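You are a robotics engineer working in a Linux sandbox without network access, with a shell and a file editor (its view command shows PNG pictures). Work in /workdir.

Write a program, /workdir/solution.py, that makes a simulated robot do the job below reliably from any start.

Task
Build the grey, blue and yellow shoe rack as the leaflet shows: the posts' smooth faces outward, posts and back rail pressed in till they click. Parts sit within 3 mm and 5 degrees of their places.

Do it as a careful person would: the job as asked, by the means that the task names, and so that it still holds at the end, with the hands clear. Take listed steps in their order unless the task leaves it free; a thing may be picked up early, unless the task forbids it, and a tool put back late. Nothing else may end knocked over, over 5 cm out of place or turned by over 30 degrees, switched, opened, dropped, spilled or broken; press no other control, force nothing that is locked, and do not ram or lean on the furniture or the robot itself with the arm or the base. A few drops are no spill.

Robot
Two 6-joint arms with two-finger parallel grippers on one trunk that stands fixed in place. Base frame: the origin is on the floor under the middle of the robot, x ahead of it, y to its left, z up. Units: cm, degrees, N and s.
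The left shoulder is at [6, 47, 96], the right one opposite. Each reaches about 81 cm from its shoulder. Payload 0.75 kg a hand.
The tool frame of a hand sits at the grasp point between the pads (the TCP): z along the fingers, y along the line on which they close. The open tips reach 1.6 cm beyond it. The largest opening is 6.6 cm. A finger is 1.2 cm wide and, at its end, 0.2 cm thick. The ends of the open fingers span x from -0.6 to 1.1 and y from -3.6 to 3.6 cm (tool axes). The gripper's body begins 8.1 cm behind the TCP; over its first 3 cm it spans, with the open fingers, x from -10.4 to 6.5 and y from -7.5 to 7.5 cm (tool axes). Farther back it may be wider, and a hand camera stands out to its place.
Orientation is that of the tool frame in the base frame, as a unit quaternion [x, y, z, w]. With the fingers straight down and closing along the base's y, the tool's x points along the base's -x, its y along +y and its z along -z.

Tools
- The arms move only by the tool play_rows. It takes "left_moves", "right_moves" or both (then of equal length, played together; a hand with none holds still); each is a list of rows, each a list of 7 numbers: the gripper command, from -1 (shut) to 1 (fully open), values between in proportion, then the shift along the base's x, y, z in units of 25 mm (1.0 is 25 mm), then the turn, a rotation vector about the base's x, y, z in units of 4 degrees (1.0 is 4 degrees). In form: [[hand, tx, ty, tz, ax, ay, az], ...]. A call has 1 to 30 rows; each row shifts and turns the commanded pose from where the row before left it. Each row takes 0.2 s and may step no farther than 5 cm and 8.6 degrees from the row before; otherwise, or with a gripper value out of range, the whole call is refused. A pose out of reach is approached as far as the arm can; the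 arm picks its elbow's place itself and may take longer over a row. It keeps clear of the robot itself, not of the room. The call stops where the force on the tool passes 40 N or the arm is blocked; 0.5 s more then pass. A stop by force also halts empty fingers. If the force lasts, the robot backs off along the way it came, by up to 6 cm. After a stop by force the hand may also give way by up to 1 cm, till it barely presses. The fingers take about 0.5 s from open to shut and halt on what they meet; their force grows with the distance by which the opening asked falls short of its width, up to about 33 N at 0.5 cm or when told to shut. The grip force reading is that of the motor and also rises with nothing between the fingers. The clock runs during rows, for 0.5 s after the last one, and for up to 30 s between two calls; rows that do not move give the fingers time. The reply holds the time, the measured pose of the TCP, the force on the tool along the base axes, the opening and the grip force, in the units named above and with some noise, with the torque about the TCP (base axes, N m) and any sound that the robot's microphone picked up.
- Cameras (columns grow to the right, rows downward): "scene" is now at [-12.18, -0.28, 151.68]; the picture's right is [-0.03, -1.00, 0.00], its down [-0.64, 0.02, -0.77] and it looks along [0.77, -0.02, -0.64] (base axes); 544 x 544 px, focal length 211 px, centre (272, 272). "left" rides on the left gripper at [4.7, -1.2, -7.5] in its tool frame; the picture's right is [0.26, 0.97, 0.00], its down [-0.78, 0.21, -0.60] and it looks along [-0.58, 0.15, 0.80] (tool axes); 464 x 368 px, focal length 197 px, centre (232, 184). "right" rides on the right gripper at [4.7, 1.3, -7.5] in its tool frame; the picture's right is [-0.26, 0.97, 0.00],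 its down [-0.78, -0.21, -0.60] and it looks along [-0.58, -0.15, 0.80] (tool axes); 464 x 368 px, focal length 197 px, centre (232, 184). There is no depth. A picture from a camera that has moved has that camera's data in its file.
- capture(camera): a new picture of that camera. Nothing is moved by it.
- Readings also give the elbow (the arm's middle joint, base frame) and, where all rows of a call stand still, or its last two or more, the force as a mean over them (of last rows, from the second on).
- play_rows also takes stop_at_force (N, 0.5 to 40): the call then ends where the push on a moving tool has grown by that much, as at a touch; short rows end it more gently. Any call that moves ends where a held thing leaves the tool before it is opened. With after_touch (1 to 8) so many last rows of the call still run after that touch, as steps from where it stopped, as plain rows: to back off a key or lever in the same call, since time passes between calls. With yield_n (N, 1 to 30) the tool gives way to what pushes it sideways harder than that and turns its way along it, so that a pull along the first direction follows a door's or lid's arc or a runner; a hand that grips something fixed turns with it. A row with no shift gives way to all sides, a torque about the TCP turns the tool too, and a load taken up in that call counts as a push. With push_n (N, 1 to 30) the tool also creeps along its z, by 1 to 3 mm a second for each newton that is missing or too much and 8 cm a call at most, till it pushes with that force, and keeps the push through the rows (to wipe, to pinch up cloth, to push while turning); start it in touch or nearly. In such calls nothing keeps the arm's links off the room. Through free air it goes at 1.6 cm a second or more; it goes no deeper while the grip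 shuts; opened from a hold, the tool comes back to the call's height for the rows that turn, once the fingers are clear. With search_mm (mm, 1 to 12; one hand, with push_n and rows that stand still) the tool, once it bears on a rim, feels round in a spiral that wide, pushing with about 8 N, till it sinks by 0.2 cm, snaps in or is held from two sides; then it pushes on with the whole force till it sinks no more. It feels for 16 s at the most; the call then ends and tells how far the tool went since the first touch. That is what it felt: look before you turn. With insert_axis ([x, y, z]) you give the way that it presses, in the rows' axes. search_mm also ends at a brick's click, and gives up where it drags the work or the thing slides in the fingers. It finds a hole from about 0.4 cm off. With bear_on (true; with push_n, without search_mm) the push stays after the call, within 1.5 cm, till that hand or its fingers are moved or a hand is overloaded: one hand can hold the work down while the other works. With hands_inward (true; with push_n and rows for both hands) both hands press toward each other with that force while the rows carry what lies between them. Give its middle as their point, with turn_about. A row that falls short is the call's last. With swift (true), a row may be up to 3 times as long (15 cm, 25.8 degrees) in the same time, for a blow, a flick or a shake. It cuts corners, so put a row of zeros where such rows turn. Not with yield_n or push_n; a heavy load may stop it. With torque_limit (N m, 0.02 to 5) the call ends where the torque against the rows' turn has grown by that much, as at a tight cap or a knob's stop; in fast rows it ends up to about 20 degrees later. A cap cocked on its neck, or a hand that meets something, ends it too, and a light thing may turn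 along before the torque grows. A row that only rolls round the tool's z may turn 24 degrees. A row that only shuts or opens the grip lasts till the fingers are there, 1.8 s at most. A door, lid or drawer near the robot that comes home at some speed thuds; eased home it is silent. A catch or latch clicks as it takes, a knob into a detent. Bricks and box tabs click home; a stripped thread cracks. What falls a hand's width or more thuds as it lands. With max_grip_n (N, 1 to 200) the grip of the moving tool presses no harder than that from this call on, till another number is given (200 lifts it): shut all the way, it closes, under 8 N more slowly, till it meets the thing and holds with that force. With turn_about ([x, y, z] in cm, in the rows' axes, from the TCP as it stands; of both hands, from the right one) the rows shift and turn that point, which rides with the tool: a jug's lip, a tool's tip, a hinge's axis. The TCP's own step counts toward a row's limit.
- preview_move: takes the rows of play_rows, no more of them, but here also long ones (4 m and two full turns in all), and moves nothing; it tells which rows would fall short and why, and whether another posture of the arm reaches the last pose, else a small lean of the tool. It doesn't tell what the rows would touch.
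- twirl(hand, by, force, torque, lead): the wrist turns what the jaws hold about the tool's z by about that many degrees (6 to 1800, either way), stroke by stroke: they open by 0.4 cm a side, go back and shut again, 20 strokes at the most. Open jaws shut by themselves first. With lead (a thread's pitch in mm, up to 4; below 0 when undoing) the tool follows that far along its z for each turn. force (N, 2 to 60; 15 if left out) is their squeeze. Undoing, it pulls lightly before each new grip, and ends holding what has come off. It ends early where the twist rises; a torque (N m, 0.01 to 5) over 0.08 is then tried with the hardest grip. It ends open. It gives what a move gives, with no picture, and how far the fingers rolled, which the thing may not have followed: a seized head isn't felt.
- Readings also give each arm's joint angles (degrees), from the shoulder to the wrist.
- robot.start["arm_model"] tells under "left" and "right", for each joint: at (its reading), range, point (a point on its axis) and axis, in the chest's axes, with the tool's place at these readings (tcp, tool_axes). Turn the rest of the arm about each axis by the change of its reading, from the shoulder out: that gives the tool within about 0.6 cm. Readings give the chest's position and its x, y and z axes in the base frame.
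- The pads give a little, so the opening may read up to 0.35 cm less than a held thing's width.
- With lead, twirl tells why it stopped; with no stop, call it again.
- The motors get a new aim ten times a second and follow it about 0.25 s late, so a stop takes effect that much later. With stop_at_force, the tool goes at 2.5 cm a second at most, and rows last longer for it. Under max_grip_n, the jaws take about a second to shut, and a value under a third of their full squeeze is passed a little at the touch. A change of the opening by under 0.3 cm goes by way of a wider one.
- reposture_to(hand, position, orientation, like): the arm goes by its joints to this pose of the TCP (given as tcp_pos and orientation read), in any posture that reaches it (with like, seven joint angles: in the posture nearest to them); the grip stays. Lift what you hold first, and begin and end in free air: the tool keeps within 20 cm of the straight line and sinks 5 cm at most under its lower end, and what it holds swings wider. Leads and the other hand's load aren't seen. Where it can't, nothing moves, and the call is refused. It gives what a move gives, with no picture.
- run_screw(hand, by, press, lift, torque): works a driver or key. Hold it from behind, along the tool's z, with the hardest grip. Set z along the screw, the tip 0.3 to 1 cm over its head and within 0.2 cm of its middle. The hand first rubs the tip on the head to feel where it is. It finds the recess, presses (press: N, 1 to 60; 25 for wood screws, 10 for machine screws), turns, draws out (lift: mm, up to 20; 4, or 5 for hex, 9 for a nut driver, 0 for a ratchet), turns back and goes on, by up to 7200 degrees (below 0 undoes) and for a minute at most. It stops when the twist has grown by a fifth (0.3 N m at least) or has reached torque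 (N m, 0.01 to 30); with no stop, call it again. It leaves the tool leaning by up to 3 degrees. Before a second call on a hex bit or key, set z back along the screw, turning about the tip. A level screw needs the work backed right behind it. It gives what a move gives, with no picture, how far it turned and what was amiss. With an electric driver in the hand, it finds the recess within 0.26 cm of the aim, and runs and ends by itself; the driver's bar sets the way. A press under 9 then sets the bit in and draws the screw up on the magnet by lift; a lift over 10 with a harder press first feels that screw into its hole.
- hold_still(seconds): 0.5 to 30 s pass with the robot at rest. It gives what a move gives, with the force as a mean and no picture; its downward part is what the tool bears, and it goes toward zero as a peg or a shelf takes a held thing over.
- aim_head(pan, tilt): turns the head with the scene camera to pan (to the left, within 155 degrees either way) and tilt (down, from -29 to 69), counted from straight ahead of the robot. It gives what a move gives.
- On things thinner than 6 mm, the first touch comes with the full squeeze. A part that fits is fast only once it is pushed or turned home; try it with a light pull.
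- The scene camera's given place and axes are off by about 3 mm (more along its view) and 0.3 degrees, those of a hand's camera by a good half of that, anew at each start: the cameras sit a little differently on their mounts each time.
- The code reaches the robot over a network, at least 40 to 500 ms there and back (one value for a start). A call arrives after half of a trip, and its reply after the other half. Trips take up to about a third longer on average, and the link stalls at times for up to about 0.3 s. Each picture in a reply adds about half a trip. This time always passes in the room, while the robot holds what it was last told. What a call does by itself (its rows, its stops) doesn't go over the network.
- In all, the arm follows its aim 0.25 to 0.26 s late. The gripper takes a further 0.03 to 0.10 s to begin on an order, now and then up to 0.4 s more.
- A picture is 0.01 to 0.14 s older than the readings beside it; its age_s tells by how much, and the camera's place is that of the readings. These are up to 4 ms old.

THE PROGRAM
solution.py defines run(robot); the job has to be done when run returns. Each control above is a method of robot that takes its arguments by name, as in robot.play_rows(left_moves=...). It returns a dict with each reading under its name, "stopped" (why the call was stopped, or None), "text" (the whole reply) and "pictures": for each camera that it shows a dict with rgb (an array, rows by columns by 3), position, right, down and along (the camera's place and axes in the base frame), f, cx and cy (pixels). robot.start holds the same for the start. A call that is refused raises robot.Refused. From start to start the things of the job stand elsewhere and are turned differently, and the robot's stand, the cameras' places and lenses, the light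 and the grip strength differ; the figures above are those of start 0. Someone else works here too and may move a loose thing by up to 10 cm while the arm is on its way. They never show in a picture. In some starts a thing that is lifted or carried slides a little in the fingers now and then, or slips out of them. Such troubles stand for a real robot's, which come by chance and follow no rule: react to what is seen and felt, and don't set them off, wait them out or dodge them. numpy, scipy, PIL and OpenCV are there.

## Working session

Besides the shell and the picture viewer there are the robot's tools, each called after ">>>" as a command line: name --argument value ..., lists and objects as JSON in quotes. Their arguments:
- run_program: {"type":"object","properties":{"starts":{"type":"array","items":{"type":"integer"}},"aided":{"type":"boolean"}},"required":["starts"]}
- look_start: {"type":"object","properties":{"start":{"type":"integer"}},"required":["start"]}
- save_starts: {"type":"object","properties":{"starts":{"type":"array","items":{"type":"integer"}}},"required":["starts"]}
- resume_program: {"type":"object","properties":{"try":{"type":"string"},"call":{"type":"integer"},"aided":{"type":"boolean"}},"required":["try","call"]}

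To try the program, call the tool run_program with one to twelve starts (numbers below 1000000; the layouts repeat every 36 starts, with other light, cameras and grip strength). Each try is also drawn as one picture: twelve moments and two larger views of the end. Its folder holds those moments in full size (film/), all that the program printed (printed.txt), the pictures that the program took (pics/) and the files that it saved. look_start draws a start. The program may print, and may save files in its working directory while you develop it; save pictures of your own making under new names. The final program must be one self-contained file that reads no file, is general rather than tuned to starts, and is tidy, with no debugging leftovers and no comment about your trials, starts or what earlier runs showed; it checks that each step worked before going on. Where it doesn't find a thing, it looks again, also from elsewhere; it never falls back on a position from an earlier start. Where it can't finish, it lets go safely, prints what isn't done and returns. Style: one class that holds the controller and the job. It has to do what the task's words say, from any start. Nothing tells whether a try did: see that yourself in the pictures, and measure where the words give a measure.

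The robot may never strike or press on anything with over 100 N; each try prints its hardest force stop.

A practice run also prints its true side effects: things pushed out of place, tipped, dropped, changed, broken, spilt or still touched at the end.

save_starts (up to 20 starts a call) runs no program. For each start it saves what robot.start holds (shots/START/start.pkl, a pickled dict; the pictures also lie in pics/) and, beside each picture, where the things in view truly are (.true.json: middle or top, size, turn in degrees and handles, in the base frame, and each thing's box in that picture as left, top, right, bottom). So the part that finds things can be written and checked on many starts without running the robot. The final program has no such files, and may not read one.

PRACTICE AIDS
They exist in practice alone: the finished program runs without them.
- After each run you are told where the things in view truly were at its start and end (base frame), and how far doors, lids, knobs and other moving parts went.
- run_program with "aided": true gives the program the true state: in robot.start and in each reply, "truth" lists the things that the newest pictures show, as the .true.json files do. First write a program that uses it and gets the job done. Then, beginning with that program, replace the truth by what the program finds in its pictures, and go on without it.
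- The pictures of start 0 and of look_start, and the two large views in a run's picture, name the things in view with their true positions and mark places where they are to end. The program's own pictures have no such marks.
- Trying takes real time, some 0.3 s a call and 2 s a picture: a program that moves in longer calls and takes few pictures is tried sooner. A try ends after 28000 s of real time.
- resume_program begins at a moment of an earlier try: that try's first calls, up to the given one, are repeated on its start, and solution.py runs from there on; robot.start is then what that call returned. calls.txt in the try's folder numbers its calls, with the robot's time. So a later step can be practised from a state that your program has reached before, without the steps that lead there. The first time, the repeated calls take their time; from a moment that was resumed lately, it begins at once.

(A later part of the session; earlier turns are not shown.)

```bash
cd /workdir && cat src/h_fit.py
```

```text
    # ------------------------------------------------------------ fitting parts

    def watch_held(self, part, below, points, final):
        """With the free hand look at a held part and the shelf below it; keep off its way to the final pose."""
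        arm = part.parent
        keep_off = [whole_arm(arm.name, T, arm.width, 1.2) for T in (arm.T, final @ inv(part.T))]
        self.watch(other(arm.name), [below, part], points, keep_off)

    def push(self, hand, T, force, step):
        """Go toward a pose while pressing down. Tells whether a click was heard."""
        self.slide(hand, T, step, push_n=force, insert_axis=[0, 0, -1])
        return 'snap' in (self.reply.get('heard') or '')

    def draw_in(self, part, place, entry):
        """Draw a leaning part over the shelf till a peg drops in, then right it and press. Tells whether it clicked."""
        arm, way, hole = part.parent, place[:3, :3] @ entry.way, apply(place, entry.tip + PEG * EZ)
        tip = lambda: apply(self.pose(part), entry.tip)
        landing = min(tip()[2], hole[2] + 0.1)
        for _ in range(5):
            rest = (hole + 0.8 * way - tip()) * (1, 1, 0)
            if self.push(arm.name, moved(arm.T, rest * min(1, 0.5 / norm(rest))), 3, 0.1):
                return True
            self.log('  stroke', place[:3, :3].T @ (tip() - hole))
            if tip()[2] < landing - 0.3 or rest @ way < 0.35:
                break
        if tip()[2] > landing - 0.15:
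            return False
        # If it doesn't click where the hand has got to, it has swung in the fingers: go back over the holes.
        for force, back in ((3, 0), (4, 1)):
            pivot = np.r_[tip()[:2], hole[2]]
            righted = moved(arm.T, 0.05 * way + back * (hole - pivot), gap(self.pose(part), place)[1], pivot)
            if self.push(arm.name, righted, force, 0.35 - 0.2 * back) or self.push(arm.name, arm.T, 2 * force, 1):
                return True
            self.log('  upright', place[:3, :3].T @ (tip() - hole))
            if not hole[2] - PEG - 0.3 < tip()[2] < hole[2] - 0.5:
                break
        return False

    def check_reach(self, part, poses):
        """Make sure that the hand can still give a part the poses, as it now sits in the fingers."""
        if slack(joints_for(self.holder(part), np.array(poses) @ inv(part.T))).min() < -2.5:
            self.blame(part, part.grip, 1)
            raise Trouble(f'the {part.name} does not reach its place in this grip')

    def check_face(self, post):
        """A side post's outline is the same both ways round; make sure that its ribs won't face outward."""
        if post.face < -0.3:
            self.hold_at(post, post.T @ upright(-WALL, 0, 0, 180))
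            raise Trouble(f'the {post.name} is the wrong way round')

    def press_in(self, part, below, site, entry):
        """Land a held part, leaning, just short of its holes and draw it in; try again till it clicks."""
        arm = part.parent
        hand, eye, bias = arm.name, other(arm.name), np.zeros(3)
        place = lambda: self.pose(below) @ site
        aim = lambda height: frame(-bias) @ place() @ leant(entry, height) @ inv(part.T)
        watch = lambda: self.watch_held(part, below, apply(place(), KINDS[part.kind].telling), place())
        self.park(eye)
        self.travel(hand, aim(2.0))
        self.unsettle(part, 0.7)
        watch()
        for attempt in range(6):
            self.check_reach(part, [place(), place() @ leant(entry, 0)])
            self.slide(hand, aim(0.9))
            if attempt % 3 == 0:
                watch()
            else:
                self.confirm(eye, below, part)
            self.check_face(part)
            self.settle(hand, aim(0.4), 0.15, 2, apply(part.T, entry.tip))
            self.slide(hand, aim(-0.15), 0.2)
            miss = (apply(self.pose(part), entry.tip) - apply(place() @ leant(entry, 0), entry.tip)) * (1, 1, 0)
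            self.log('landed', attempt, place()[:3, :3].T @ miss)
            bias = bias + 0.5 * miss
            if norm(miss) < 0.35:
                if self.draw_in(part, place(), entry):
                    return
                self.unsettle(below, 0.8)
                self.slide(hand, moved(arm.T, (place()[2, 3] + 0.9 - apply(self.pose(part), entry.tip)[2]) * EZ), 0.5)
                self.unsettle(part, 0.7)
                self.confirm(eye, below, part)
        self.blame(part, part.grip, 2)
        raise Trouble(f'the {part.name} does not go in')

    def goals_at(self, part, place):
        """The poses that a hand must be able to give a part, for each way of fitting it at a place."""
        if part.kind == 'shelf':
            return [[place, frame(3 * EZ) @ place]]
        return [[place, place @ leant(entry, 0.5)] for entry in KINDS[part.kind].entries]

    def placing_cost(self, part, place):
        """What the best grip for fitting a part at a place costs."""
        grips = grips_of(part.kind)
        return min((grips.press + self.tool_costs(hand, part, goal, grips.T, grips.width)).min()
                   for hand in SIDES for goal in self.goals_at(part, place))

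    def bring_in_reach(self, part, below, site):
        """Slide the rack a little, if no good grip could fit a part at a site where it stands."""
        if self.placing_cost(part, self.pose(below) @ site) < 5:
            return
        kept, now, costs = self.base.T, self.pose(self.base), {}
        spheres = beads(self.base.solid)
        around = joined(self.solids([*SIDES, *(thing.name for thing in self.rack())]).values())
        for x, y in product((-3, -1.5, 0, 1.5, 3), repeat=2):
            self.base.T = inv(self.board.T) @ moved(now, (x, y, 0))
            room = clearance(apply(self.pose(self.base), spheres[:, :3])[None] + 0.5 * EZ, spheres[:, 3], around)[0]
            if (x or y) and room > 0.1 and self.base.T[0, 3] > -5.5:
                costs[x, y, 0] = self.placing_cost(part, self.pose(below) @ site) + 0.2 * np.hypot(x, y)
        self.base.T = kept
        shifts = [np.array(shift) for shift in sorted(costs, key=costs.get) if costs[shift] < 6]
        if shifts:
            self.drag(self.base, apply(self.pose(below), [(0, 0, 0), (0, 4, 0), (4, 0, 0), (-4, 0, 0)]), shifts, 8)

    def clear_rack(self, wanted):
        """Put away what is held but not wanted. With empty hands, look again at loose parts that may have moved,
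        and take off the rack any lying on it."""
        for arm in self.arms.values():
            if arm.held and arm.held not in wanted:
                self.set_aside(arm.held)
        for part in self.loose_parts():
            if not any(arm.held for arm in self.arms.values()):
                hand = min(SIDES, key=lambda hand: norm(shoulder(hand) - self.centre(part)))
                if part.suspect:
                    part.suspect = False
                    self.park(other(hand))
                    self.watch(hand, [part], apply(self.pose(part), part.shape.V[::9]))
                if self.overlap(part, self.top_shelf(), (-0.5, -1.5)) > 2:
                    self.set_aside(part)

    def mount(self, parts, sites, below):
        """Click one of some like parts in at one of the free sites of a shelf: whichever is in hand, or easiest."""
        self.clear_rack(parts)
        parts = [part for part in parts if self.holder(part)] or [part for part in parts if not part.fitted]
        parts = [part for part in parts if not self.lying_on(part)] or parts
        sites = [site for site in sites if not any(thing.parent is below and norm(gap(thing.T, site)[0]) < 2
                                                   for thing in self.rack())]
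        for most in (0, 3):
            choices = [(self.plan_grips(part, self.goals_at(part, self.pose(below) @ site), most=most), part, site)
                       for part in parts for site in sites]
            choices = [choice for choice in choices if choice[0]]
            if choices:
                break
        _, part, site = min(choices, key=lambda choice: choice[0].cost, default=(None, parts[0], sites[0]))
        self.bring_in_reach(part, below, site)
        goals = self.goals_at(part, self.pose(below) @ site)
        hand = self.fetch(part, goals)
        self.press_in(part, below, site, KINDS[part.kind].entries[self.goal_costs(part, goals).argmin()])
        self.put(part, below, site, spread((0.05, 0.05, 0.02), (0.1, 0.1, 0.2 if part.kind == 'rail' else 1)))
        part.fitted = True
        self.let_go(hand)
        self.unsettle(below, 1)
        self.confirm(other(hand), below)

    def lay_shelf(self, shelf, below):
        """Rest a shelf on the posts' tabs and circle it about till it drops over them. If one side stays up,
        that side goes down first in the next attempt."""
        place = lambda x, y, z: self.pose(below) @ frame((x, y, POST + THICK + z))
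        tabs = np.array([(11.4, 11.9, 0), (-11.4, 11.9, 0), (12.1, -5.5, 0), (-12.1, -5.5, 0)])
        misfit = lambda: apply(inv(place(0, 0, 0)) @ self.pose(shelf), tabs) - tabs
        seated = lambda play: np.all(np.abs(misfit()) < (play, play, 0.45))
        self.clear_rack([shelf])
        self.bring_in_reach(shelf, below, frame((0, 0, POST + THICK)))
        hand = self.fetch(shelf, self.goals_at(shelf, place(0, 0, 0)))
        eye, lean = other(hand), np.zeros(3)
        watch = lambda: self.watch_held(shelf, below, apply(place(0, 0, -1), tabs), place(0, 0, 0))

        def aim(x, y, z, share=1):
            return place(x, y, z + 0.2 * share * norm(lean)) @ frame(rotation=rot(share * lean)) @ inv(shelf.T)

        self.park(eye)
        self.travel(hand, aim(0, 0, 4))
        if shelf.face < 0:
            shelf.known = False
            raise Trouble(f'the {shelf.name} has fallen and may be the wrong way round')
        self.unsettle(shelf, 1)
        watch()
        for attempt in range(6):
            self.check_reach(shelf, [place(0, 0, 0), place(0, 0, 1.3)])
            self.settle(hand, aim(0, 0, 2.3), 0.15, 2, shelf.T[:3, 3])
            self.unsettle(shelf, 0.3)
            watch()
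            self.settle(hand, aim(0, 0, 1.8), 0.15, 2, shelf.T[:3, 3])
            self.slide(hand, aim(0, 0, 1.2), 0.2)
            steps = np.linspace(0, np.pi, 28)[1:]
            for shares in ([np.ones(27), np.linspace(1, 0, 27)] if lean.any() else [np.zeros(27)]):
                spiral = [aim(r * np.cos(6 * a), r * np.sin(6 * a), 0, share)
                          for a, r, share in zip(steps, 0.55 * np.sqrt(np.abs(np.sin(steps))), shares)]
                rise = self.arms[hand].T[2, 3] - aim(0, 0, 0, shares[0])[2, 3]
                path = joints_for(hand, frame(min(rise, 1.2) * EZ) @ spiral)
                self.follow(hand, path, push_n=2, insert_axis=[0, 0, -1])
            self.unsettle(shelf, 0.6)
            self.unsettle(below, 1.2)
            self.confirm(eye, shelf)
            self.log('spiral', lean, misfit()[:, 2], (inv(place(0, 0, 0)) @ self.pose(shelf))[:2, 3])
            # Once it is down all round it must not be lifted again, or the level below may come along.
            if seated(np.inf):
                break
            high = tabs[misfit()[:, 2].argmax()] + (0, (0, -12, 12)[attempt % 3], 0)
            lean = 2.2 * np.cross(EZ, unit(high)) * (misfit()[:, 2].min() < 0.8)
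            self.lift(hand, 2.6 - misfit()[:, 2].min())
        else:
            raise Trouble(f'the {shelf.name} does not drop over the tabs')
        self.attach(shelf, below)
        self.let_go(hand)
        self.loosen(shelf, spread(0.2, 0.7))
        self.unsettle(below, 0.5)
        self.look(eye, below, shelf)
        self.log('released', misfit()[:, 2], (inv(place(0, 0, 0)) @ self.pose(shelf))[:2, 3])
        for _ in range(3):
            if not seated(0.5):
                self.loosen(shelf, spread(0.4, 1.5))
                self.unsettle(below, 1)
                self.watch(eye, [below, shelf], apply(place(0, 0, -3), tabs))
                self.log('again', misfit()[:, 2], (inv(place(0, 0, 0)) @ self.pose(shelf))[:2, 3])
        if not seated(0.8):
            raise Trouble(f'the {shelf.name} has not stayed in its place')
        self.put(shelf, below, frame((0, 0, POST + THICK)), spread((0.08, 0.08, 0.03), (0.1, 0.1, 0.3)))
        shelf.fitted = True
```

```bash
cd /workdir && cat src/d_kit.py
```

```text
# ---------------------------------------------------------------- the kit
# A post has its origin at the foot, on the middle of its smooth face, x outward and z up. A shelf has its origin on
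# the middle of its top, y toward the back. The rail has its origin at the foot of its back, the board on its top.

TABLE = 74.0
WIDE, DEEP, ROUND, THICK = 12.52, 13.02, 2.70, 1.7
POST, PEG, WALL, RAIL = 13.13, 1.46, 0.76, 4.45
LEVELS = POST * np.array([0, 0.012, 0.035, 0.07, 0.11, 0.16, 0.25, 0.45, 0.62, 0.74, 0.82, 0.88, 0.93, 0.965, 0.988, 1])
STANDING = np.array([[1, 0, 0], [0, 0, 1], [0, -1, 0.0]])


def bend(along, depth, radius):
    """Plan of the points that lie so far along, and so deep under, a flat or rounded face."""
    along, depth = np.broadcast_arrays(np.asarray(along, float), depth)
    if not radius:
        return np.stack([-depth, along], -1)
    angle = np.clip(along / radius, -np.pi / 4, np.pi / 4)
    extra, r = along - angle * radius, radius - depth
    return np.stack([r * np.cos(angle) - extra * np.sin(angle) - radius, r * np.sin(angle) + extra * np.cos(angle)], -1)


def face_at(along, radius):
    """Frame on such a face, x outward."""
    return upright(*bend(along, 0.0, radius), 0, np.clip(np.degrees(along / radius), -45, 45) if radius else 0)


def level(T, plan, z=0.0):
    return apply(T, np.column_stack([plan, np.full(len(plan), z)]))


def oblong(T, half, near, far):
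    return level(T, [(-near, -half), (-near, half), (-far, half), (-far, -half)])


def corner_site(side, back=DEEP):
    cut = ROUND * (1 - np.sqrt(0.5))
    return upright(side * (WIDE - cut), back - cut, 0, 90 - 45 * side)


def side_site(side):
    return upright(side * WIDE, -5.51, 0, 90 - 90 * side)


def post_shape(radius, widths, peg, tabs):
    rings = []
    for z, width in zip(LEVELS, widths):
        arc = np.linspace(-1, 1, 7) * min(radius * np.pi / 4, width - 0.05) if radius else []
        along = np.r_[-width, arc, width]
        rings.append(level(np.eye(4), np.vstack([bend(along, 0.0, radius), bend(along, WALL, radius)[::-1]]), z))
    pegs = [prism(oblong(face_at(s, radius), 0.555, 0.28, 0.65)[:, :2], -PEG, 0) for s in (-peg, peg)]
    return mesh([loft(rings), *pegs,
                 *[prism(oblong(face_at(s, radius), 0.56, 0.25, 0.63)[:, :2], POST, 14.44) for s in tabs]])


def shelf_shape():
    def ring(inset, z):
        corner = level(corner_site(1), bend(np.linspace(-1, 1, 7) * ROUND * np.pi / 4, inset, ROUND), z)
        return np.vstack([corner, (corner * (-1, 1, 1))[::-1], corner * (-1, -1, 1), (corner * (1, -1, 1))[::-1]])
    holes = [oblong(site, 0.63, 0.24, 0.75) for side in (1, -1) for s in (1, -1)
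             for site in (corner_site(side) @ face_at(2.16 * s, ROUND), side_site(side) @ face_at(1.55 * s, 0))]
    return mesh([loft([ring(-0.08, -THICK), ring(-0.08, -0.3), ring(0.0, 0)])], holes)


def rail_shape():
    def ring(z):
        along = np.r_[-3.03, np.linspace(-1, 1, 7) * ROUND * np.pi / 4]
        outer, inner = (level(corner_site(1, 0), bend(along, depth, ROUND), z) for depth in (0.0, WALL))
        return np.vstack([outer, (outer * (-1, 1, 1))[::-1], inner * (-1, 1, 1), inner[::-1]])
    pegs = [prism(oblong(corner_site(side, 0) @ face_at(2.17 * s, ROUND), 0.555, 0.28, 0.65)[:, :2], -PEG, 0)
            for side in (1, -1) for s in (1, -1)]
    return mesh([loft([ring(0), ring(RAIL)]), *pegs])


def corner_solid(T, spans):
    """A rounded wall from rows (half its length, from z, to z)."""
    solids = [boxes((-WALL - 0.05, 0, -0.85, 0.85, spans[0][1], spans[-1][2]), T)]
    for s in (1, -1):
        solids += [boxes((-WALL, 0, -1.0 * s, (width - 1.8) * s, z0, z1), T @ face_at(1.8 * s, ROUND))
                   for width, z0, z1 in spans]
    return joined(solids)


def board_blocks():
    holders = [(x - 3.58, x + 3.58, y - 2.98, y + 2.98, 0, 1.67) for x in (-10.5, 0.5)
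               for y in (21.9, 30.9, -21.07, -30.07)]
    bars = [(-11, 3, *sorted((y + 0.96 * s, y + 2.13 * s)), 0, 4.96) for y in (40.5, -40.5) for s in (1, -1)]
    return [(-17, 17, -44, 44, -0.75, 0), *holders, *bars, (7.78, 8.53, -39.7, -13.8, 0, 0.46),
            (12.3, 13.06, -39.7, -13.8, 0, 2.48)]


# Where the board's holders take the parts.
HOLDERS = {
    **{f'{colour} corner post {k + 1}': upright(x + 0.35, -21.85 - 9 * k, 1.71, -45)
       for colour, x in (('grey', -10.5), ('blue', 0.5)) for k in (0, 1)},
    **{f'{colour} side post {k + 1}': upright(x, 21 + 9 * k, 1.71, -90)
       for colour, x in (('grey', -10.5), ('blue', 0.5)) for k in (0, 1)},
    'blue shelf': frame((-4, 41.35, 13.1), STANDING), 'yellow shelf': frame((-4, -39.65, 13.1), STANDING),
    'yellow rail': upright(12.0, -26.5, 1.47, -90)}

KINDS = {
    'side post': Rec(
        shape=post_shape(0, [3.29, 3.29, 2.64, 2.18, 1.91, 1.63, 1.55, 1.51, 1.56, 1.71, 1.99, 2.35, 2.78, 3.22,
                             3.78, 3.78], 1.54, (-3.09, 0, 3.09)),
        solid=boxes([(-WALL, 0, -w, w, z0, z1)
                     for w, z0, z1 in ((2.1, -PEG, 11), (3.2, 0, 0.8), (2.7, 11, 12.3), (3.7, 12.3, 14.44))])),
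    'corner post': Rec(
        shape=post_shape(ROUND, [3.05, 3.05, 2.64, 2.31, 2.14, 2.02, 1.97, 1.97, 1.99, 2.05, 2.14, 2.31, 2.62, 3.07,
                                 3.7, 3.7], 2.175, (0,)),
        solid=joined([corner_solid(np.eye(4), ((2.9, -PEG, 0.8), (2.05, 0.8, 11.7), (3.5, 11.7, POST))),
                      boxes((-WALL, 0, -0.6, 0.6, POST, 14.44))])),
    'shelf': Rec(shape=shelf_shape(),
                 solid=boxes([(-12.6, 12.6, -11.6, 11.6, -THICK, 0), (-11.1, 11.1, -13.1, 13.1, -THICK, 0)])),
    'rail': Rec(shape=rail_shape(), solid=joined([boxes((-10.2, 10.2, -WALL, 0, 0, RAIL)),
                                                  *[corner_solid(corner_site(side, 0), ((3.0, -PEG, RAIL),))
                                                    for side in (1, -1)]])),
    'board': Rec(shape=mesh([block(*bounds) for bounds in board_blocks()]), solid=boxes(board_blocks())),
}


def grip_set(rows):
    """Grips, each both ways up, from rows (point, way of the fingers, closing line, width, costs to hold and press)."""
    rows = [(frame(point, np.column_stack([np.cross(s * closing, way), s * closing, way])), *rest)
            for point, way, closing, *rest in rows for s in (1, -1)]
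    return Rec(**dict(zip(('T', 'width', 'hold', 'press'), map(np.array, zip(*rows)))))


def leaning(pitch, toward):
    """The way straight down, swung by pitch degrees toward a level direction."""
    return np.sin(np.radians(pitch)) * toward - np.cos(np.radians(pitch)) * EZ


def side_post_grips():
    rows = [((-0.4, 0, 11.8), -EZ, EX, 0.8, 0, 0)]
    for s in (1, -1):
        rows += [((-0.4, 0, 11.8), leaning(s * pitch, EY), EX, 0.8, pitch / 60, pitch / 40) for pitch in (15, 30, 45)]
        rows += [((-0.4, 1.6 * s, 12.2), leaning(-s * pitch, EY), EX, 0.8, 0.2 + pitch / 90, 0.3 + pitch / 60)
                 for pitch in (20, 40, 55, 70, 90)]
        rows += [((-0.4, y * s, 12.8), leaning(-s * pitch, EY), EX, 0.8, 1.0, 1.6)
                 for y, pitch in ((0.8, 56), (2.4, 44), (2.4, 50))]
        for z in (2.8, 5.2, 8.0):
            rows += [((-0.38, 0, z), leaning(s * pitch, EY), EX, 0.8, 0.2, 0.8) for pitch in (35, 50, 70, 90, 110, 130)]
        for z in (4.0, 6.8):
            rows += [((-0.38, 0, z), leaning(s * pitch, EX), EY, 3.8, 9, 20) for pitch in (45, 60, 75, 90, 110, 130)]
            for pitch in (65, 90, 115):
                way = leaning(s * pitch, EX)
                rows.append(((-0.38 + 0.45 * s, 0, z) - (1.6 + 0.6 * abs(way[2])) * way, way, EY, 3.8, 9, 20))
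    return grip_set(rows)


def corner_post_grips():
    rows = [((-0.4, 0, 12.5), leaning(pitch, EY), EX, 0.8, abs(pitch) / 60, abs(pitch) / 40) for pitch in (-10, 0, 10)]
    for s in (1, -1):
        for z in (2.8, 5.2, 8.0):
            rows += [((-0.63, 0.3 * s, z), leaning(s * pitch, EY), EX, 1.3, 0.6, 1.2)
                     for pitch in (60, 75, 90, 110, 130)]
        # The wall near one edge, and the flat wings at the head.
        for along, z, pitches, width, hold in ((1.0, 3.0, (50, 70, 90, 110, 130), 1.0, 1.2),
                                               (1.0, 9.0, (50, 70, 90, 110, 130), 1.0, 1.2),
                                               (2.9, 12.5, (0, 25, 50, 70, 90, 115), 0.8, 1.4)):
            face = face_at(along * s, ROUND)
            for pitch in pitches:
                way = leaning(-s * pitch, face[:3, 1])
                rows.append((apply(face, (-0.45, 0, z)) - 0.7 * way, way, face[:3, 0], width, hold, 13))
        for z in (3.2, 6.0, 8.8):
            rows += [((-0.8, 0, z), leaning(s * pitch, EX), EY, 3.6, 0.6, 1.3) for pitch in (45, 60, 75, 90, 110, 130)]
            for pitch in (50, 70, 90, 110, 130):
                way = leaning(s * pitch, EX)
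                rows.append(((0.05 if s > 0 else -1.75, 0, z) - 1.6 * way - 0.6 * s * abs(way[2]) * EX, way, EY, 3.6,
                             1.0 + abs(pitch - 90) / 60, 6))
    return grip_set(rows)


def shelf_grips():
    rows = []
    for k in range(4):
        T = upright(0, 0, -THICK / 2, 90 * k)
        out, half = (WIDE, DEEP) if k % 2 == 0 else (DEEP, WIDE)
        for along in (-9.5, -5.0, -1.5, 1.5, 5.0, 9.5):
            for swing in (-45, -22, 0, 22, 45):
                if along * swing >= 0 or abs(along) < 9:
                    rows.append((apply(T, (out - 1.6, along, 0)), T[:3, :3] @ rot((0, 0, swing)) @ -EX, EZ, THICK,
                                 abs(along) / 12 + abs(swing) / 90, abs(along) / 12 + abs(swing) / 90))
    return grip_set(rows)


def rail_grips():
    rows = []
    for x in (-7.5, -4, 0, 4, 7.5):
        for pitch in (-60, -45, -30, -15, 0, 15, 30, 45, 60, 150, 180, 210):
            rows.append(((x, -WALL / 2, 2.7 if pitch < 90 else 1.8), leaning(pitch, EX), EY, 0.8,
                         abs(x) / 10 + min(abs(pitch), 60) / 120, abs(x) / 3 + abs(pitch) / 60))
    rows += [((x, -WALL / 2, 4.3), leaning(pitch, EX), EY, 0.8, 1.5, 2 + abs(x) / 3) for x in (-5, 0, 5)
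             for pitch in (-20, 0, 20)]
    for s in (1, -1):
        # The turned-in ends, and the wall from edge to edge.
        for pitch in (-60, -40, -20, 0, 20, 40, 60, 90, 120, 140, 160, 180):
            way = leaning(pitch, EY)
            rows.append(((s * (WIDE - WALL / 2), -2.75, RAIL / 2) - (0.5 + 0.6 * abs(way[2])) * way, way, EX,
                         0.8, 1.6, 9))
        for x in (-6.5, 0, 6.5):
            for pitch in (-35, 0, 35):
                way = rot((0, 0, pitch)) @ (s * EY)
                rows.append(((x, 0.05 if s > 0 else -1.6, RAIL / 2) - (1.6 + 0.6 * abs(way[0])) * way, way, EZ, RAIL,
                             3.0 if s > 0 else 1.4, 9))
    return grip_set(rows)


KINDS['side post'].grips, KINDS['corner post'].grips = side_post_grips(), corner_post_grips()
KINDS['shelf'].grips, KINDS['rail'].grips = shelf_grips(), rail_grips()
OPENING, BACK = 2.2, 4.5


def backed(T, distance):
    return T @ frame((0, 0, -distance))


@cache
def hand_spheres(hand, width):
    bar_corners = [(x, y, -8.9, 0.8) for x in (-1.5, 1.5) for y in (-6.7, 6.7)]
    return np.vstack([beads(hand_solid(hand, width)), bar_corners])


def opening_for(width):
    return min(round(width + OPENING, 1), 6.6)


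@cache
def closing_spheres(hand, width):
    """The open hand, and its fingertips as they close on that width."""
    shut = hand_spheres(hand, max(width, 0.0))
    return np.vstack([hand_spheres(hand, opening_for(width)), shut[shut[:, 2] > 0.4]])


def room_beside(grips, T, width):
    """How far the open hand keeps, in each of the grips, from another hand that holds the part at T."""
    return clearance(grips.swept, grips.radii, carried(T, hand_solid('right', opening_for(width))), 2.0).min(1)


def hand_points(tools, widths):
    """Spheres of the open hand on its way to each of the tool poses: their places and radii."""
    spheres = np.array([hand_spheres('left', opening_for(width)) for width in widths])
    return np.stack([apply(backed(tools, back), spheres[..., :3]) for back in (0, 2, BACK)], 1), spheres[:, None, :, 3]


@cache
def grips_of(kind):
    """The grips of a kind in which the open hand keeps off the part, and which pairs leave room for both hands."""
    grips = KINDS[kind].grips
    grips = select(grips, clearance(*hand_points(grips.T, grips.width), KINDS[kind].solid).min(1) > 0.15)
    swept, grips.radii = hand_points(grips.T, grips.width)
    grips.swept = swept[:, ::2]
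    room = np.array([room_beside(grips, T, width) for T, width in zip(grips.T, grips.width)])
    grips.apart = np.minimum(room, room.T)
    return grips


def scoops():
    """Picks of a lying shelf: at a slant and wide open, with one finger just under an edge."""
    for (k, T), up, slant, back in product(enumerate(grips_of('shelf').T), (1, -1), range(10, 46, 7), (0, 0.6, 1.2)):
        out = np.trunc(T[:3, 3] / 10.5)
        if out @ T[:3, 2] < -0.9:
            corner = T[:3, 3] + 1.6 * out - up * THICK / 2 * EZ
            tool = moved(moved(backed(T, back), 2.05 * up * EZ), turn=up * slant * np.cross(out, EZ), about=corner)
            yield k, tool, 4.4, slant / 20 + 2.5 * back


def slanted(kind, daring):
    """Picks of a part that may be met at a slant round its long axis, since it rolls straight as the fingers shut.
    Daring ones are also swung and shifted along the pads."""
    grips, axis, rng = grips_of(kind), KINDS[kind].spine[:3, 2], np.random.default_rng(0)
    most = {'shelf': 0, 'rail': 58}.get(kind, 36)
    for slant in np.linspace(-most, most, 41 if daring else 2 * round(most / 12) + 1):
        slants = slant * (np.abs(grips.T[:, :3, 1] @ axis) < 0.5)
        along, swing, twist, aside, back = daring * rng.uniform((-1.2, -14, -9, -0.6, 0), (1.2, 14, 9, 0.6, 0.45),
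                                                                (len(slants), 5)).T
        along *= np.abs(grips.T[:, :3, 1] @ axis) < 0.3
        tools = np.array([moved(T @ moved(np.eye(4), (0, y, -b), (0, s, t), 0.8 * EZ), a * axis, angle * axis,
                                apply(T, 0.8 * EZ))
                          for T, angle, a, s, t, y, b in zip(grips.T, slants, along, swing, twist, aside, back)])
        room = clearance(*hand_points(tools, grips.width), KINDS[kind].solid).min(1)
        clear = (room > 0.15) & (daring | (slants == slant))
        cost = (slants / 24) ** 2 + 0.3 * np.abs(along) + 2 * back + (twist / 9) ** 2 + 2 * aside ** 2
        yield from ((k, tools[k], grips.width[k], cost[k]) for k in np.flatnonzero(clear))


@cache
def picks_of(kind, daring):
    """Tool poses for taking a resting part, each with the grip that comes of it, the width to allow for, and a cost."""
    picks = scoops() if kind == 'shelf' and daring else slanted(kind, daring)
    return Rec(**dict(zip(('grip', 'T', 'width', 'cost'), map(np.array, zip(*picks)))))


def entry_of(kind, way, lean):
    """How a part goes into its holes: it leans and is drawn along the way, with the tip of a peg lowest."""
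    pegs = KINDS[kind].shape.V[KINDS[kind].shape.V[:, 2] < -1]
    lowest = pegs @ lean > (pegs @ lean).max() - 0.02
    return Rec(way=unit(way), turn=np.cross(EZ, lean), tip=pegs[lowest].mean(0))


def leant(entry, height):
    """Pose against its place of a part about to enter, with the tip at that height over the shelf."""
    return moved(np.eye(4), (PEG + height) * EZ - LEAD * entry.way, entry.turn, entry.tip)


LEAD = 0.4
KINDS['corner post'].entries = [entry_of('corner post', (-1, 0, 0), (-12, 0, 0))]
KINDS['side post'].entries = [entry_of('side post', (-1, s, 0), (-10, 9 * s, 0)) for s in (1, -1)]
KINDS['rail'].entries = [entry_of('rail', (s, -1, 0), (3 * s, -10, 0)) for s in (1, -1)]
for name in ('corner post', 'side post'):
    KINDS[name].telling = [(-0.5, y, z) for y in (-1.6, 1.6) for z in (0.3, 0.3, 2, 2, 5, 9)]
    KINDS[name].spine, KINDS[name].length = frame((-0.6, 0, 6.6)), 14.0
    KINDS[name].face = Rec(points=np.array(list(product([-0.05], (-0.5, 0, 0.5), np.arange(2.0, 11.5, 0.4)))),
                           through=(0.05 - WALL) * EX, step=0.35 * EZ)
KINDS['shelf'].face = Rec(points=np.array(list(product(np.arange(-9, 9.1, 0.4), range(-8, 9, 4), [0]))),
                          through=-THICK * EZ, step=0.7 * EX)
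KINDS['rail'].spine, KINDS['rail'].length = frame((0, -0.6, 2.2), rot((0, 90, 0))), 23.0
KINDS['shelf'].spine = np.eye(4)
KINDS['rail'].telling = [(x, y, z) for x, y in ((-12, -3), (-9, 0), (9, 0), (12, -3)) for z in (0.3, 3)]
```

```bash
cd /workdir && cat src/e_core.py
```

```text
# ---------------------------------------------------------------- the job

FRICTION = np.array([0.3, 0.62, 0.37, 0.15, 0.15, 0.25])
PLAY = np.array([0.08, 0.09, 0.12, 0.14, 0.14, 0.14])
ARM_SPREAD = np.r_[0.7, 0.6, 0.8, 1.7, 1.5, 1.7, PLAY]


def lever(T, middle, pivot):
    """Maps a twist in the axes of T about a point in it to one in the base axes about the pivot."""
    R = T[:3, :3]
    return np.block([[R, np.radians(np.cross(R.T, pivot - apply(T, middle))).T], [np.zeros((3, 3)), R]])


def spread(shift, turn):
    return np.diag(np.r_[np.ones(3) * shift, np.ones(3) * turn] ** 2)


MISFIT = {'side post': spread(0.02, 0.15), 'corner post': spread(0.02, 0.15), 'shelf': spread(0.02, 0.08),
          'rail': spread(0.03, 0.15), 'board': spread(0.1, 0.2)}


class ShoeRackJob:
    """Controller and job. One Kalman filter holds the arms' hidden errors, the cameras' mounts and the parts' poses."""

    def __init__(self, robot):
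        self.robot, self.rng = robot, np.random.default_rng(0)
        self.cov, self.nodes, self.things, self.arms, self.eyes = np.zeros((0, 0)), [], {}, {}, {}
        for hand in SIDES:
            self.arms[hand] = self.add_node(hand, None, None, np.diag(ARM_SPREAD ** 2), terms=np.zeros(len(ARM_SPREAD)),
                                            side=np.zeros(6), pressed=False, q=None, grip=1.0, held=None)
        self.take_in(robot.start)
        for name, picture in robot.start['pictures'].items():
            arm = self.arms.get(name)
            mount = inv(arm.read) @ camera_pose(picture) if arm else camera_pose(picture)
            self.eyes[name] = self.add_node(name + ' eye', arm, mount, spread(0.17, 0.2) if arm else spread(0.3, 0.3),
                                            mount=mount, lens=lens_of(picture), taught=False,
                                            grey=guess_grey(picture, 0.13 if arm else 0.04))
        self.board = self.add_thing('board', 'board', 'wood', np.eye(4), None)
        self.base = self.add_thing('grey shelf', 'shelf', 'grey', np.eye(4), self.board)
        for name, T in HOLDERS.items():
            colour, kind = name.rstrip(' 12').split(' ', 1)
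            self.add_thing(name, kind, colour, T, self.board)
        # Nothing that is yet to be found stands higher than this.
        self.unseen = TABLE + 28

    # ------------------------------------------------------------ what is where

    def add_node(self, name, parent, T, cov, middle=np.zeros(3), **more):
        node = Rec(name=name, parent=parent, T=T, middle=middle,
                   slot=slice(len(self.cov), len(self.cov) + len(cov)), **more)
        self.cov = block_diag(self.cov, cov) if self.nodes else cov
        self.nodes.append(node)
        return node

    def add_thing(self, name, kind, colour, T, parent):
        model = KINDS[kind]
        self.things[name] = self.add_node(name, parent, T, spread(0.1, 0.7), model.shape.middle, kind=kind,
                                          colour=colour, shape=model.shape, solid=model.solid, known=False,
                                          fitted=False, suspect=False, misses=0, blame=0.0, face=0.0)
        return self.things[name]

    def pose(self, node):
        return node.T if node.parent is None else self.pose(node.parent) @ node.T

    def holder(self, thing):
        """The hand that holds a thing, if any."""
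        return next((hand for hand, arm in self.arms.items() if arm.held is thing), None)

    def rack(self):
        """The grey shelf and all that has been built on it."""
        return [thing for thing in self.things.values() if thing.fitted or thing is self.base]

    def loose_parts(self):
        return [thing for thing in self.things.values() if thing.name in HOLDERS and thing.known and not thing.fitted]

    def centre(self, node):
        return apply(self.pose(node), node.middle)

    def slope(self, node, pivot):
        """How a node shifts and turns about the pivot as the filter's state changes."""
        H = np.zeros((6, len(self.cov)))
        while node:
            if node.name in self.arms:
                arm = links(node.name, node.q)
                shifts = np.radians(np.cross(arm.axes, pivot - arm.places))
                H[:, node.slot] = np.tile(np.vstack([shifts.T, arm.axes.T]), 2)
            else:
                H[:, node.slot] = lever(self.pose(node), node.middle, pivot)
            node = node.parent
        return H

    def doubt(self, node, against, pivot):
        """Covariance of one node's pose against another's."""
        H = self.slope(node, pivot) - self.slope(against, pivot)
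        return H @ self.cov @ H.T

    def nudge(self, change):
        for node in self.nodes:
            step = change[node.slot]
            if node.name in self.arms:
                node.terms = node.terms + step
                self.set_reading(node, node.read)
            else:
                node.T = node.T @ moved(np.eye(4), step[:3], step[3:], node.middle)

    def attach(self, node, parent):
        """Let a thing ride with another from now on, or with none."""
        T, pivot = self.pose(node), self.centre(node)
        F = np.eye(len(self.cov))
        F[node.slot] = np.linalg.solve(lever(T, node.middle, pivot),
                                       self.slope(node, pivot) - self.slope(parent, pivot))
        self.cov = F @ self.cov @ F.T
        node.parent, node.T = parent, inv(self.pose(parent)) @ T if parent else T

    def put(self, node, parent, T, cov):
        """Forget where a thing was: it is now at T against the parent."""
        self.cov[node.slot], self.cov[:, node.slot] = 0, 0
        self.cov[node.slot, node.slot] = cov
        node.parent, node.T = parent, T

    def rest(self, thing, T, cov):
        """A thing is now known to rest at a pose in the base frame, on the board or beside it."""
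        self.put(thing, self.board, inv(self.board.T) @ T, cov)
        thing.known, thing.suspect, thing.face = True, False, 0.0
        if np.any(np.abs(apply(thing.T, thing.middle)[:2]) > (18, 45)):
            self.attach(thing, None)

    def lose(self, thing, why):
        """Give up on where a thing is; it has to be found anew."""
        if self.holder(thing):
            self.arms[self.holder(thing)].held = None
        self.rest(thing, self.pose(thing), spread(1, 5))
        thing.known = False
        raise Trouble(f'the {thing.name} {why}')

    def loosen(self, node, cov, axes=None):
        """Allow that a thing has moved; cov is in its own axes or the given ones."""
        turn = np.eye(6) if axes is None else np.kron(np.eye(2), self.pose(node)[:3, :3].T @ axes)
        self.cov[node.slot, node.slot] += turn @ cov @ turn.T

    def set_reading(self, arm, read):
        """Take a new tool pose as read. Its joints are off by fixed errors, and by play that changes as they move."""
        q = joints_for(arm.name, read) + arm.terms[:6] + arm.terms[6:]
        if arm.q is not None:
            keep, play = np.ones(len(self.cov)), np.arange(arm.slot.stop - 6, arm.slot.stop)
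            keep[play] = np.exp(-np.abs(joints_for(arm.name, read) - joints_for(arm.name, arm.read)) / 10)
            self.cov *= np.outer(keep, keep)
            self.cov[play, play] += (1 - keep[play] ** 2) * PLAY ** 2
            arm.terms = arm.terms * keep[arm.slot]
        arm.read, arm.q, arm.T = read, q, links(arm.name, q).T

    def take_in(self, reply):
        self.reply = reply
        for hand, arm in self.arms.items():
            rotation = Rotation.from_quat(reply[hand + '_orientation']).as_matrix()
            self.set_reading(arm, frame(reply[hand + '_tcp_pos'], rotation))
            arm.width = reply[hand + '_width']

    def arm_solid(self, hand, grow=0.0):
        return whole_arm(hand, self.arms[hand].T, self.arms[hand].width, grow)

    def solids(self, skip=()):
        """Everything known that can be in the way, by name."""
        found = {name: carried(self.pose(thing), thing.solid) for name, thing in self.things.items() if thing.known}
        found.update({hand: self.arm_solid(hand) for hand in SIDES})
        return {name: solid for name, solid in found.items() if name not in skip}

    def keep_out(self):
        """Where the leaflet stands, and the things beyond the board's left end lie."""
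        return boxes([(21, 45, 5, 58, -1, 33), (-25, 25, 45, 90, -1, 9)], self.board.T)

    def obstacles(self, skip=()):
        fixed = [boxes((25, 120, -110, 110, 0, self.unseen)), BODY, *([self.keep_out()] if self.board.known else [])]
        return joined([*fixed, *self.solids(skip).values()])

    # ------------------------------------------------------------ looking

    def snap(self, camera):
        """A new picture, with the camera's best known pose and what may stand in front of things."""
        eye, arm = self.eyes[camera], self.arms.get(camera)
        picture = self.robot.capture(camera=camera)['pictures'][camera]
        if arm:
            self.set_reading(arm, camera_pose(picture) @ inv(eye.mount))
        else:
            eye.T, eye.mount = camera_pose(picture) @ inv(eye.mount) @ eye.T, camera_pose(picture)
        view = make_view(picture, eye.grey)
        view.eye, view.T = eye, self.pose(eye)
        if arm:
            view.free = clear_of_fingers(view, eye.T, arm.width)
        self.cast_screens(view)
        return view

    def cast_screens(self, view):
        view.T, view.screens = self.pose(view.eye), self.solids(SIDES)
        view.screens.update({hand: self.arm_solid(hand, 0.15)
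                             for hand, arm in self.arms.items() if arm is not view.eye.parent})

    def sight(self, view, things, enough=0.55):
        """Fit things to the newest picture and let the filter learn from those that are found. Gives their sights."""
        self.cast_screens(view)
        sights, sought = ([Rec(view=view, body=thing, T=self.pose(thing), expected=self.pose(thing),
                               pivot=self.centre(thing)) for thing in things] for _ in range(2))
        cov = self.sight_cov(sights)
        refine(sights, cov)
        if search(sought, cov, self.rng):
            refine(sought, cov)
            near, far = (sum(s.support * np.sqrt(s.count) for s in trial) for trial in (sights, sought))
            sights = sought if far > 1.04 * near else sights
        found = [s for s in sights if s.count >= 15 and s.support >= enough]
        if found and any(s.count and s.support < enough for s in sights):
            refine(found, self.sight_cov(found), (2, 1.5))
        for s in found:
            if s.body.kind == 'side post':
                s.body.face = np.clip(s.body.face + ribs_agree(view, s.body, s.T)[0], -1.2, 1.2)
        if found:
            self.learn(found)
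        return sights

    def sight_slope(self, sights):
        return np.vstack([self.slope(s.body, s.pivot) - self.slope(s.view.eye, s.pivot) for s in sights])

    def sight_cov(self, sights):
        H = self.sight_slope(sights)
        return H @ self.cov @ H.T + block_diag(*[MISFIT[s.body.kind] for s in sights])

    def learn(self, sights):
        view, total = sights[0].view, np.zeros(len(self.cov))
        info, pull = block_diag(*[s.info for s in sights]), np.concatenate([s.pull for s in sights])
        for _ in range(3):
            back = view.T @ inv(self.pose(view.eye))
            miss = np.concatenate([twist_to(back @ self.pose(s.body), s.T, s.pivot) for s in sights])
            H = self.sight_slope(sights)
            gain = self.cov @ H.T @ np.linalg.inv(np.eye(len(info)) + info @ self.sight_cov(sights))
            change = gain @ (info @ (miss + H @ total) + pull) - total
            total += change
            self.nudge(change)
        self.cov -= gain @ info @ H @ self.cov
        self.cov = (self.cov + self.cov.T) / 2

    # ------------------------------------------------------------ moving

    def riders(self, hand):
        """Spheres that ride with the tool: the hand and what it holds."""
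        arm = self.arms[hand]
        spheres = [hand_spheres(hand, round(arm.width, 1))]
        if arm.held:
            spheres.append(beads(carried(arm.held.T, arm.held.solid), 1.2 if arm.held.kind == 'shelf' else 0.55))
        return np.vstack(spheres)

    def play(self, moves, **options):
        """Play the rows given for each hand. Gives why the arms stopped early, if they did."""
        for first in range(0, max(map(len, moves.values())), 30):
            some = {hand + '_moves': np.array(rows[first:first + 30]).tolist() for hand, rows in moves.items()}
            self.take_in(self.robot.play_rows(**some, **options))
            for arm in self.arms.values():
                if arm.held and arm.width < 0.25:
                    self.lose(arm.held, 'has slipped out of the fingers')
                if arm.held and arm.held.known and arm.width < arm.held.width - 1.2:
                    arm.held.known = False
                    raise Trouble(f'the {arm.held.name} has rolled in the fingers')
            # A row that falls short ends the call as well, though it isn't reported as a stop.
            short = next((why for name, why in self.reply.items() if 'out of reach' in name), None)
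            if self.reply['stopped'] or short:
                return self.reply['stopped'] or short
        return None

    def rows_along(self, hand, path):
        """Rows that go through the postures and then rest, leading each joint by its friction."""
        arm = self.arms[hand]
        aims = [arm.q + FRICTION * arm.side]
        for before, q in zip([arm.q, *path], path):
            arm.side = np.clip(arm.side + np.sign(q - before) * ramp(np.abs(q - before), 0.02, 0.1) * 2, -1, 1)
            aims.append(q + FRICTION * arm.side)
        aims = np.array(aims) - arm.terms[:6] - arm.terms[6:]
        poses, rows = links(hand, np.vstack([aims[:1], np.clip(aims[1:], *STOPS)])).T, []
        for A, B in zip(poses, poses[1:]):
            shift, turn = gap(A, B)
            count = int(max(norm(shift) / 4.9, norm(turn) / 8.5)) + 1
            rows += [np.r_[arm.grip, shift / 2.5 / count, turn / 4 / count]] * count
        return rows + [np.r_[arm.grip, np.zeros(6)]] * 2

    def follow(self, hand, path, **options):
        arm = self.arms[hand]
        if arm.pressed and 'push_n' not in options:
            # Pressing down has left the joints on that side of their friction.
            joints = links(hand, arm.q)
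            arm.side = np.clip(arm.side - np.cross(joints.axes, arm.T[:3, 3] - joints.places)[:, 2] / 8, -1, 1)
        arm.pressed = 'push_n' in options
        return self.play({hand: self.rows_along(hand, path)}, **options)

    def paced(self, hand, postures, step):
        """Postures along a fine path, a row apart, starting and ending gently."""
        poses = links(hand, postures).T
        turns = np.degrees(Rotation.from_matrix(poses[1:, :3, :3] @ np.swapaxes(poses[:-1, :3, :3], 1, 2)).magnitude())
        shifts, bends = norm(np.diff(poses[:, :3, 3], axis=0)), np.abs(np.diff(postures, axis=0)).max(1)
        gone = np.r_[0, np.cumsum(np.max([shifts, turns / 2, bends / 3], 0) + 1e-9)]
        count = int(np.ceil(gone[-1] / step)) + (2 if gone[-1] > 2.5 else 0)
        speed = np.minimum(np.minimum(np.arange(count) + 1, count - np.arange(count)) / 3, 1)
        marks = gone[-1] * np.cumsum(speed) / speed.sum()
        return np.column_stack([np.interp(marks, gone, column) for column in postures.T])

    def travel(self, hand, T):
        """Go to a pose by a clear way. Where the robot balks at coming near itself, go on with a wider berth."""
        arm, goal, spheres = self.arms[hand], joints_for(hand, T), self.riders(hand)
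        for berth in (0, 1.5, 3, 4.5):
            wider = [carried(np.eye(4), part, berth) for part in (BODY, self.arm_solid(other(hand))) if berth]
            solid = joined([self.obstacles([hand, arm.held and arm.held.name]), *wider])
            room = lambda q: room_for(hand, q, spheres, solid, 2.6)
            stops = slack(goal) > -6 and route(hand, arm.q, goal, room, self.rng)
            if not stops:
                raise Trouble(f'no way for the {hand} arm')
            why = self.follow(hand, np.vstack([self.paced(hand, strides(a, b, 1.5), 4.0)
                                               for a, b in zip(stops, stops[1:])]))
            if self.reply['stopped']:
                break
            if not why or norm(gap(arm.T, T)[0]) < 1.5 and norm(gap(arm.T, T)[1]) < 6:
                return
        raise Trouble(f'the {hand} arm was stopped: {why}')

    def slide(self, hand, T, step=1.5, **options):
        """Go to a pose in a straight line, but not so far that the wrist would straighten and flip."""
        arm = self.arms[hand]
        shift, turn = gap(arm.T, T)
        count = int(max(norm(shift), norm(turn) / 2) / step) + 1
        path = [joints_for(hand, between(arm.T, T, (k + 1) / count)) for k in range(count)]
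        return self.follow(hand, list(takewhile(lambda q: q[4] > min(7, arm.q[4]), path)), **options)

    def approach(self, hand, T, force, step=1.5):
        """Go toward a pose till something is touched; tell whether it was. As the joints turn round, their friction
        can pass for a touch, so a stop at the very start doesn't count."""
        start = self.arms[hand].T
        stopped = self.slide(hand, T, step, stop_at_force=force)
        if stopped and norm(gap(start, self.arms[hand].T)[0]) < 0.6:
            stopped = self.slide(hand, T, step, stop_at_force=force)
        return stopped

    def settle(self, hand, T, within=0.12, tries=3, point=np.zeros(3)):
        """Close in on a pose till a point of the tool is within so many cm of its place."""
        for _ in range(tries):
            now = self.arms[hand].T
            if norm(apply(now, point) - apply(T, point)) < within and norm(gap(now, T)[1]) < 5 * within:
                break
            self.slide(hand, T)

    def set_grip(self, hand, width):
        arm = self.arms[hand]
        arm.grip = float(np.clip(width / 3.3 - 1, -1, 1))
        self.play({hand: [np.r_[arm.grip, np.zeros(6)]] * 2})
```

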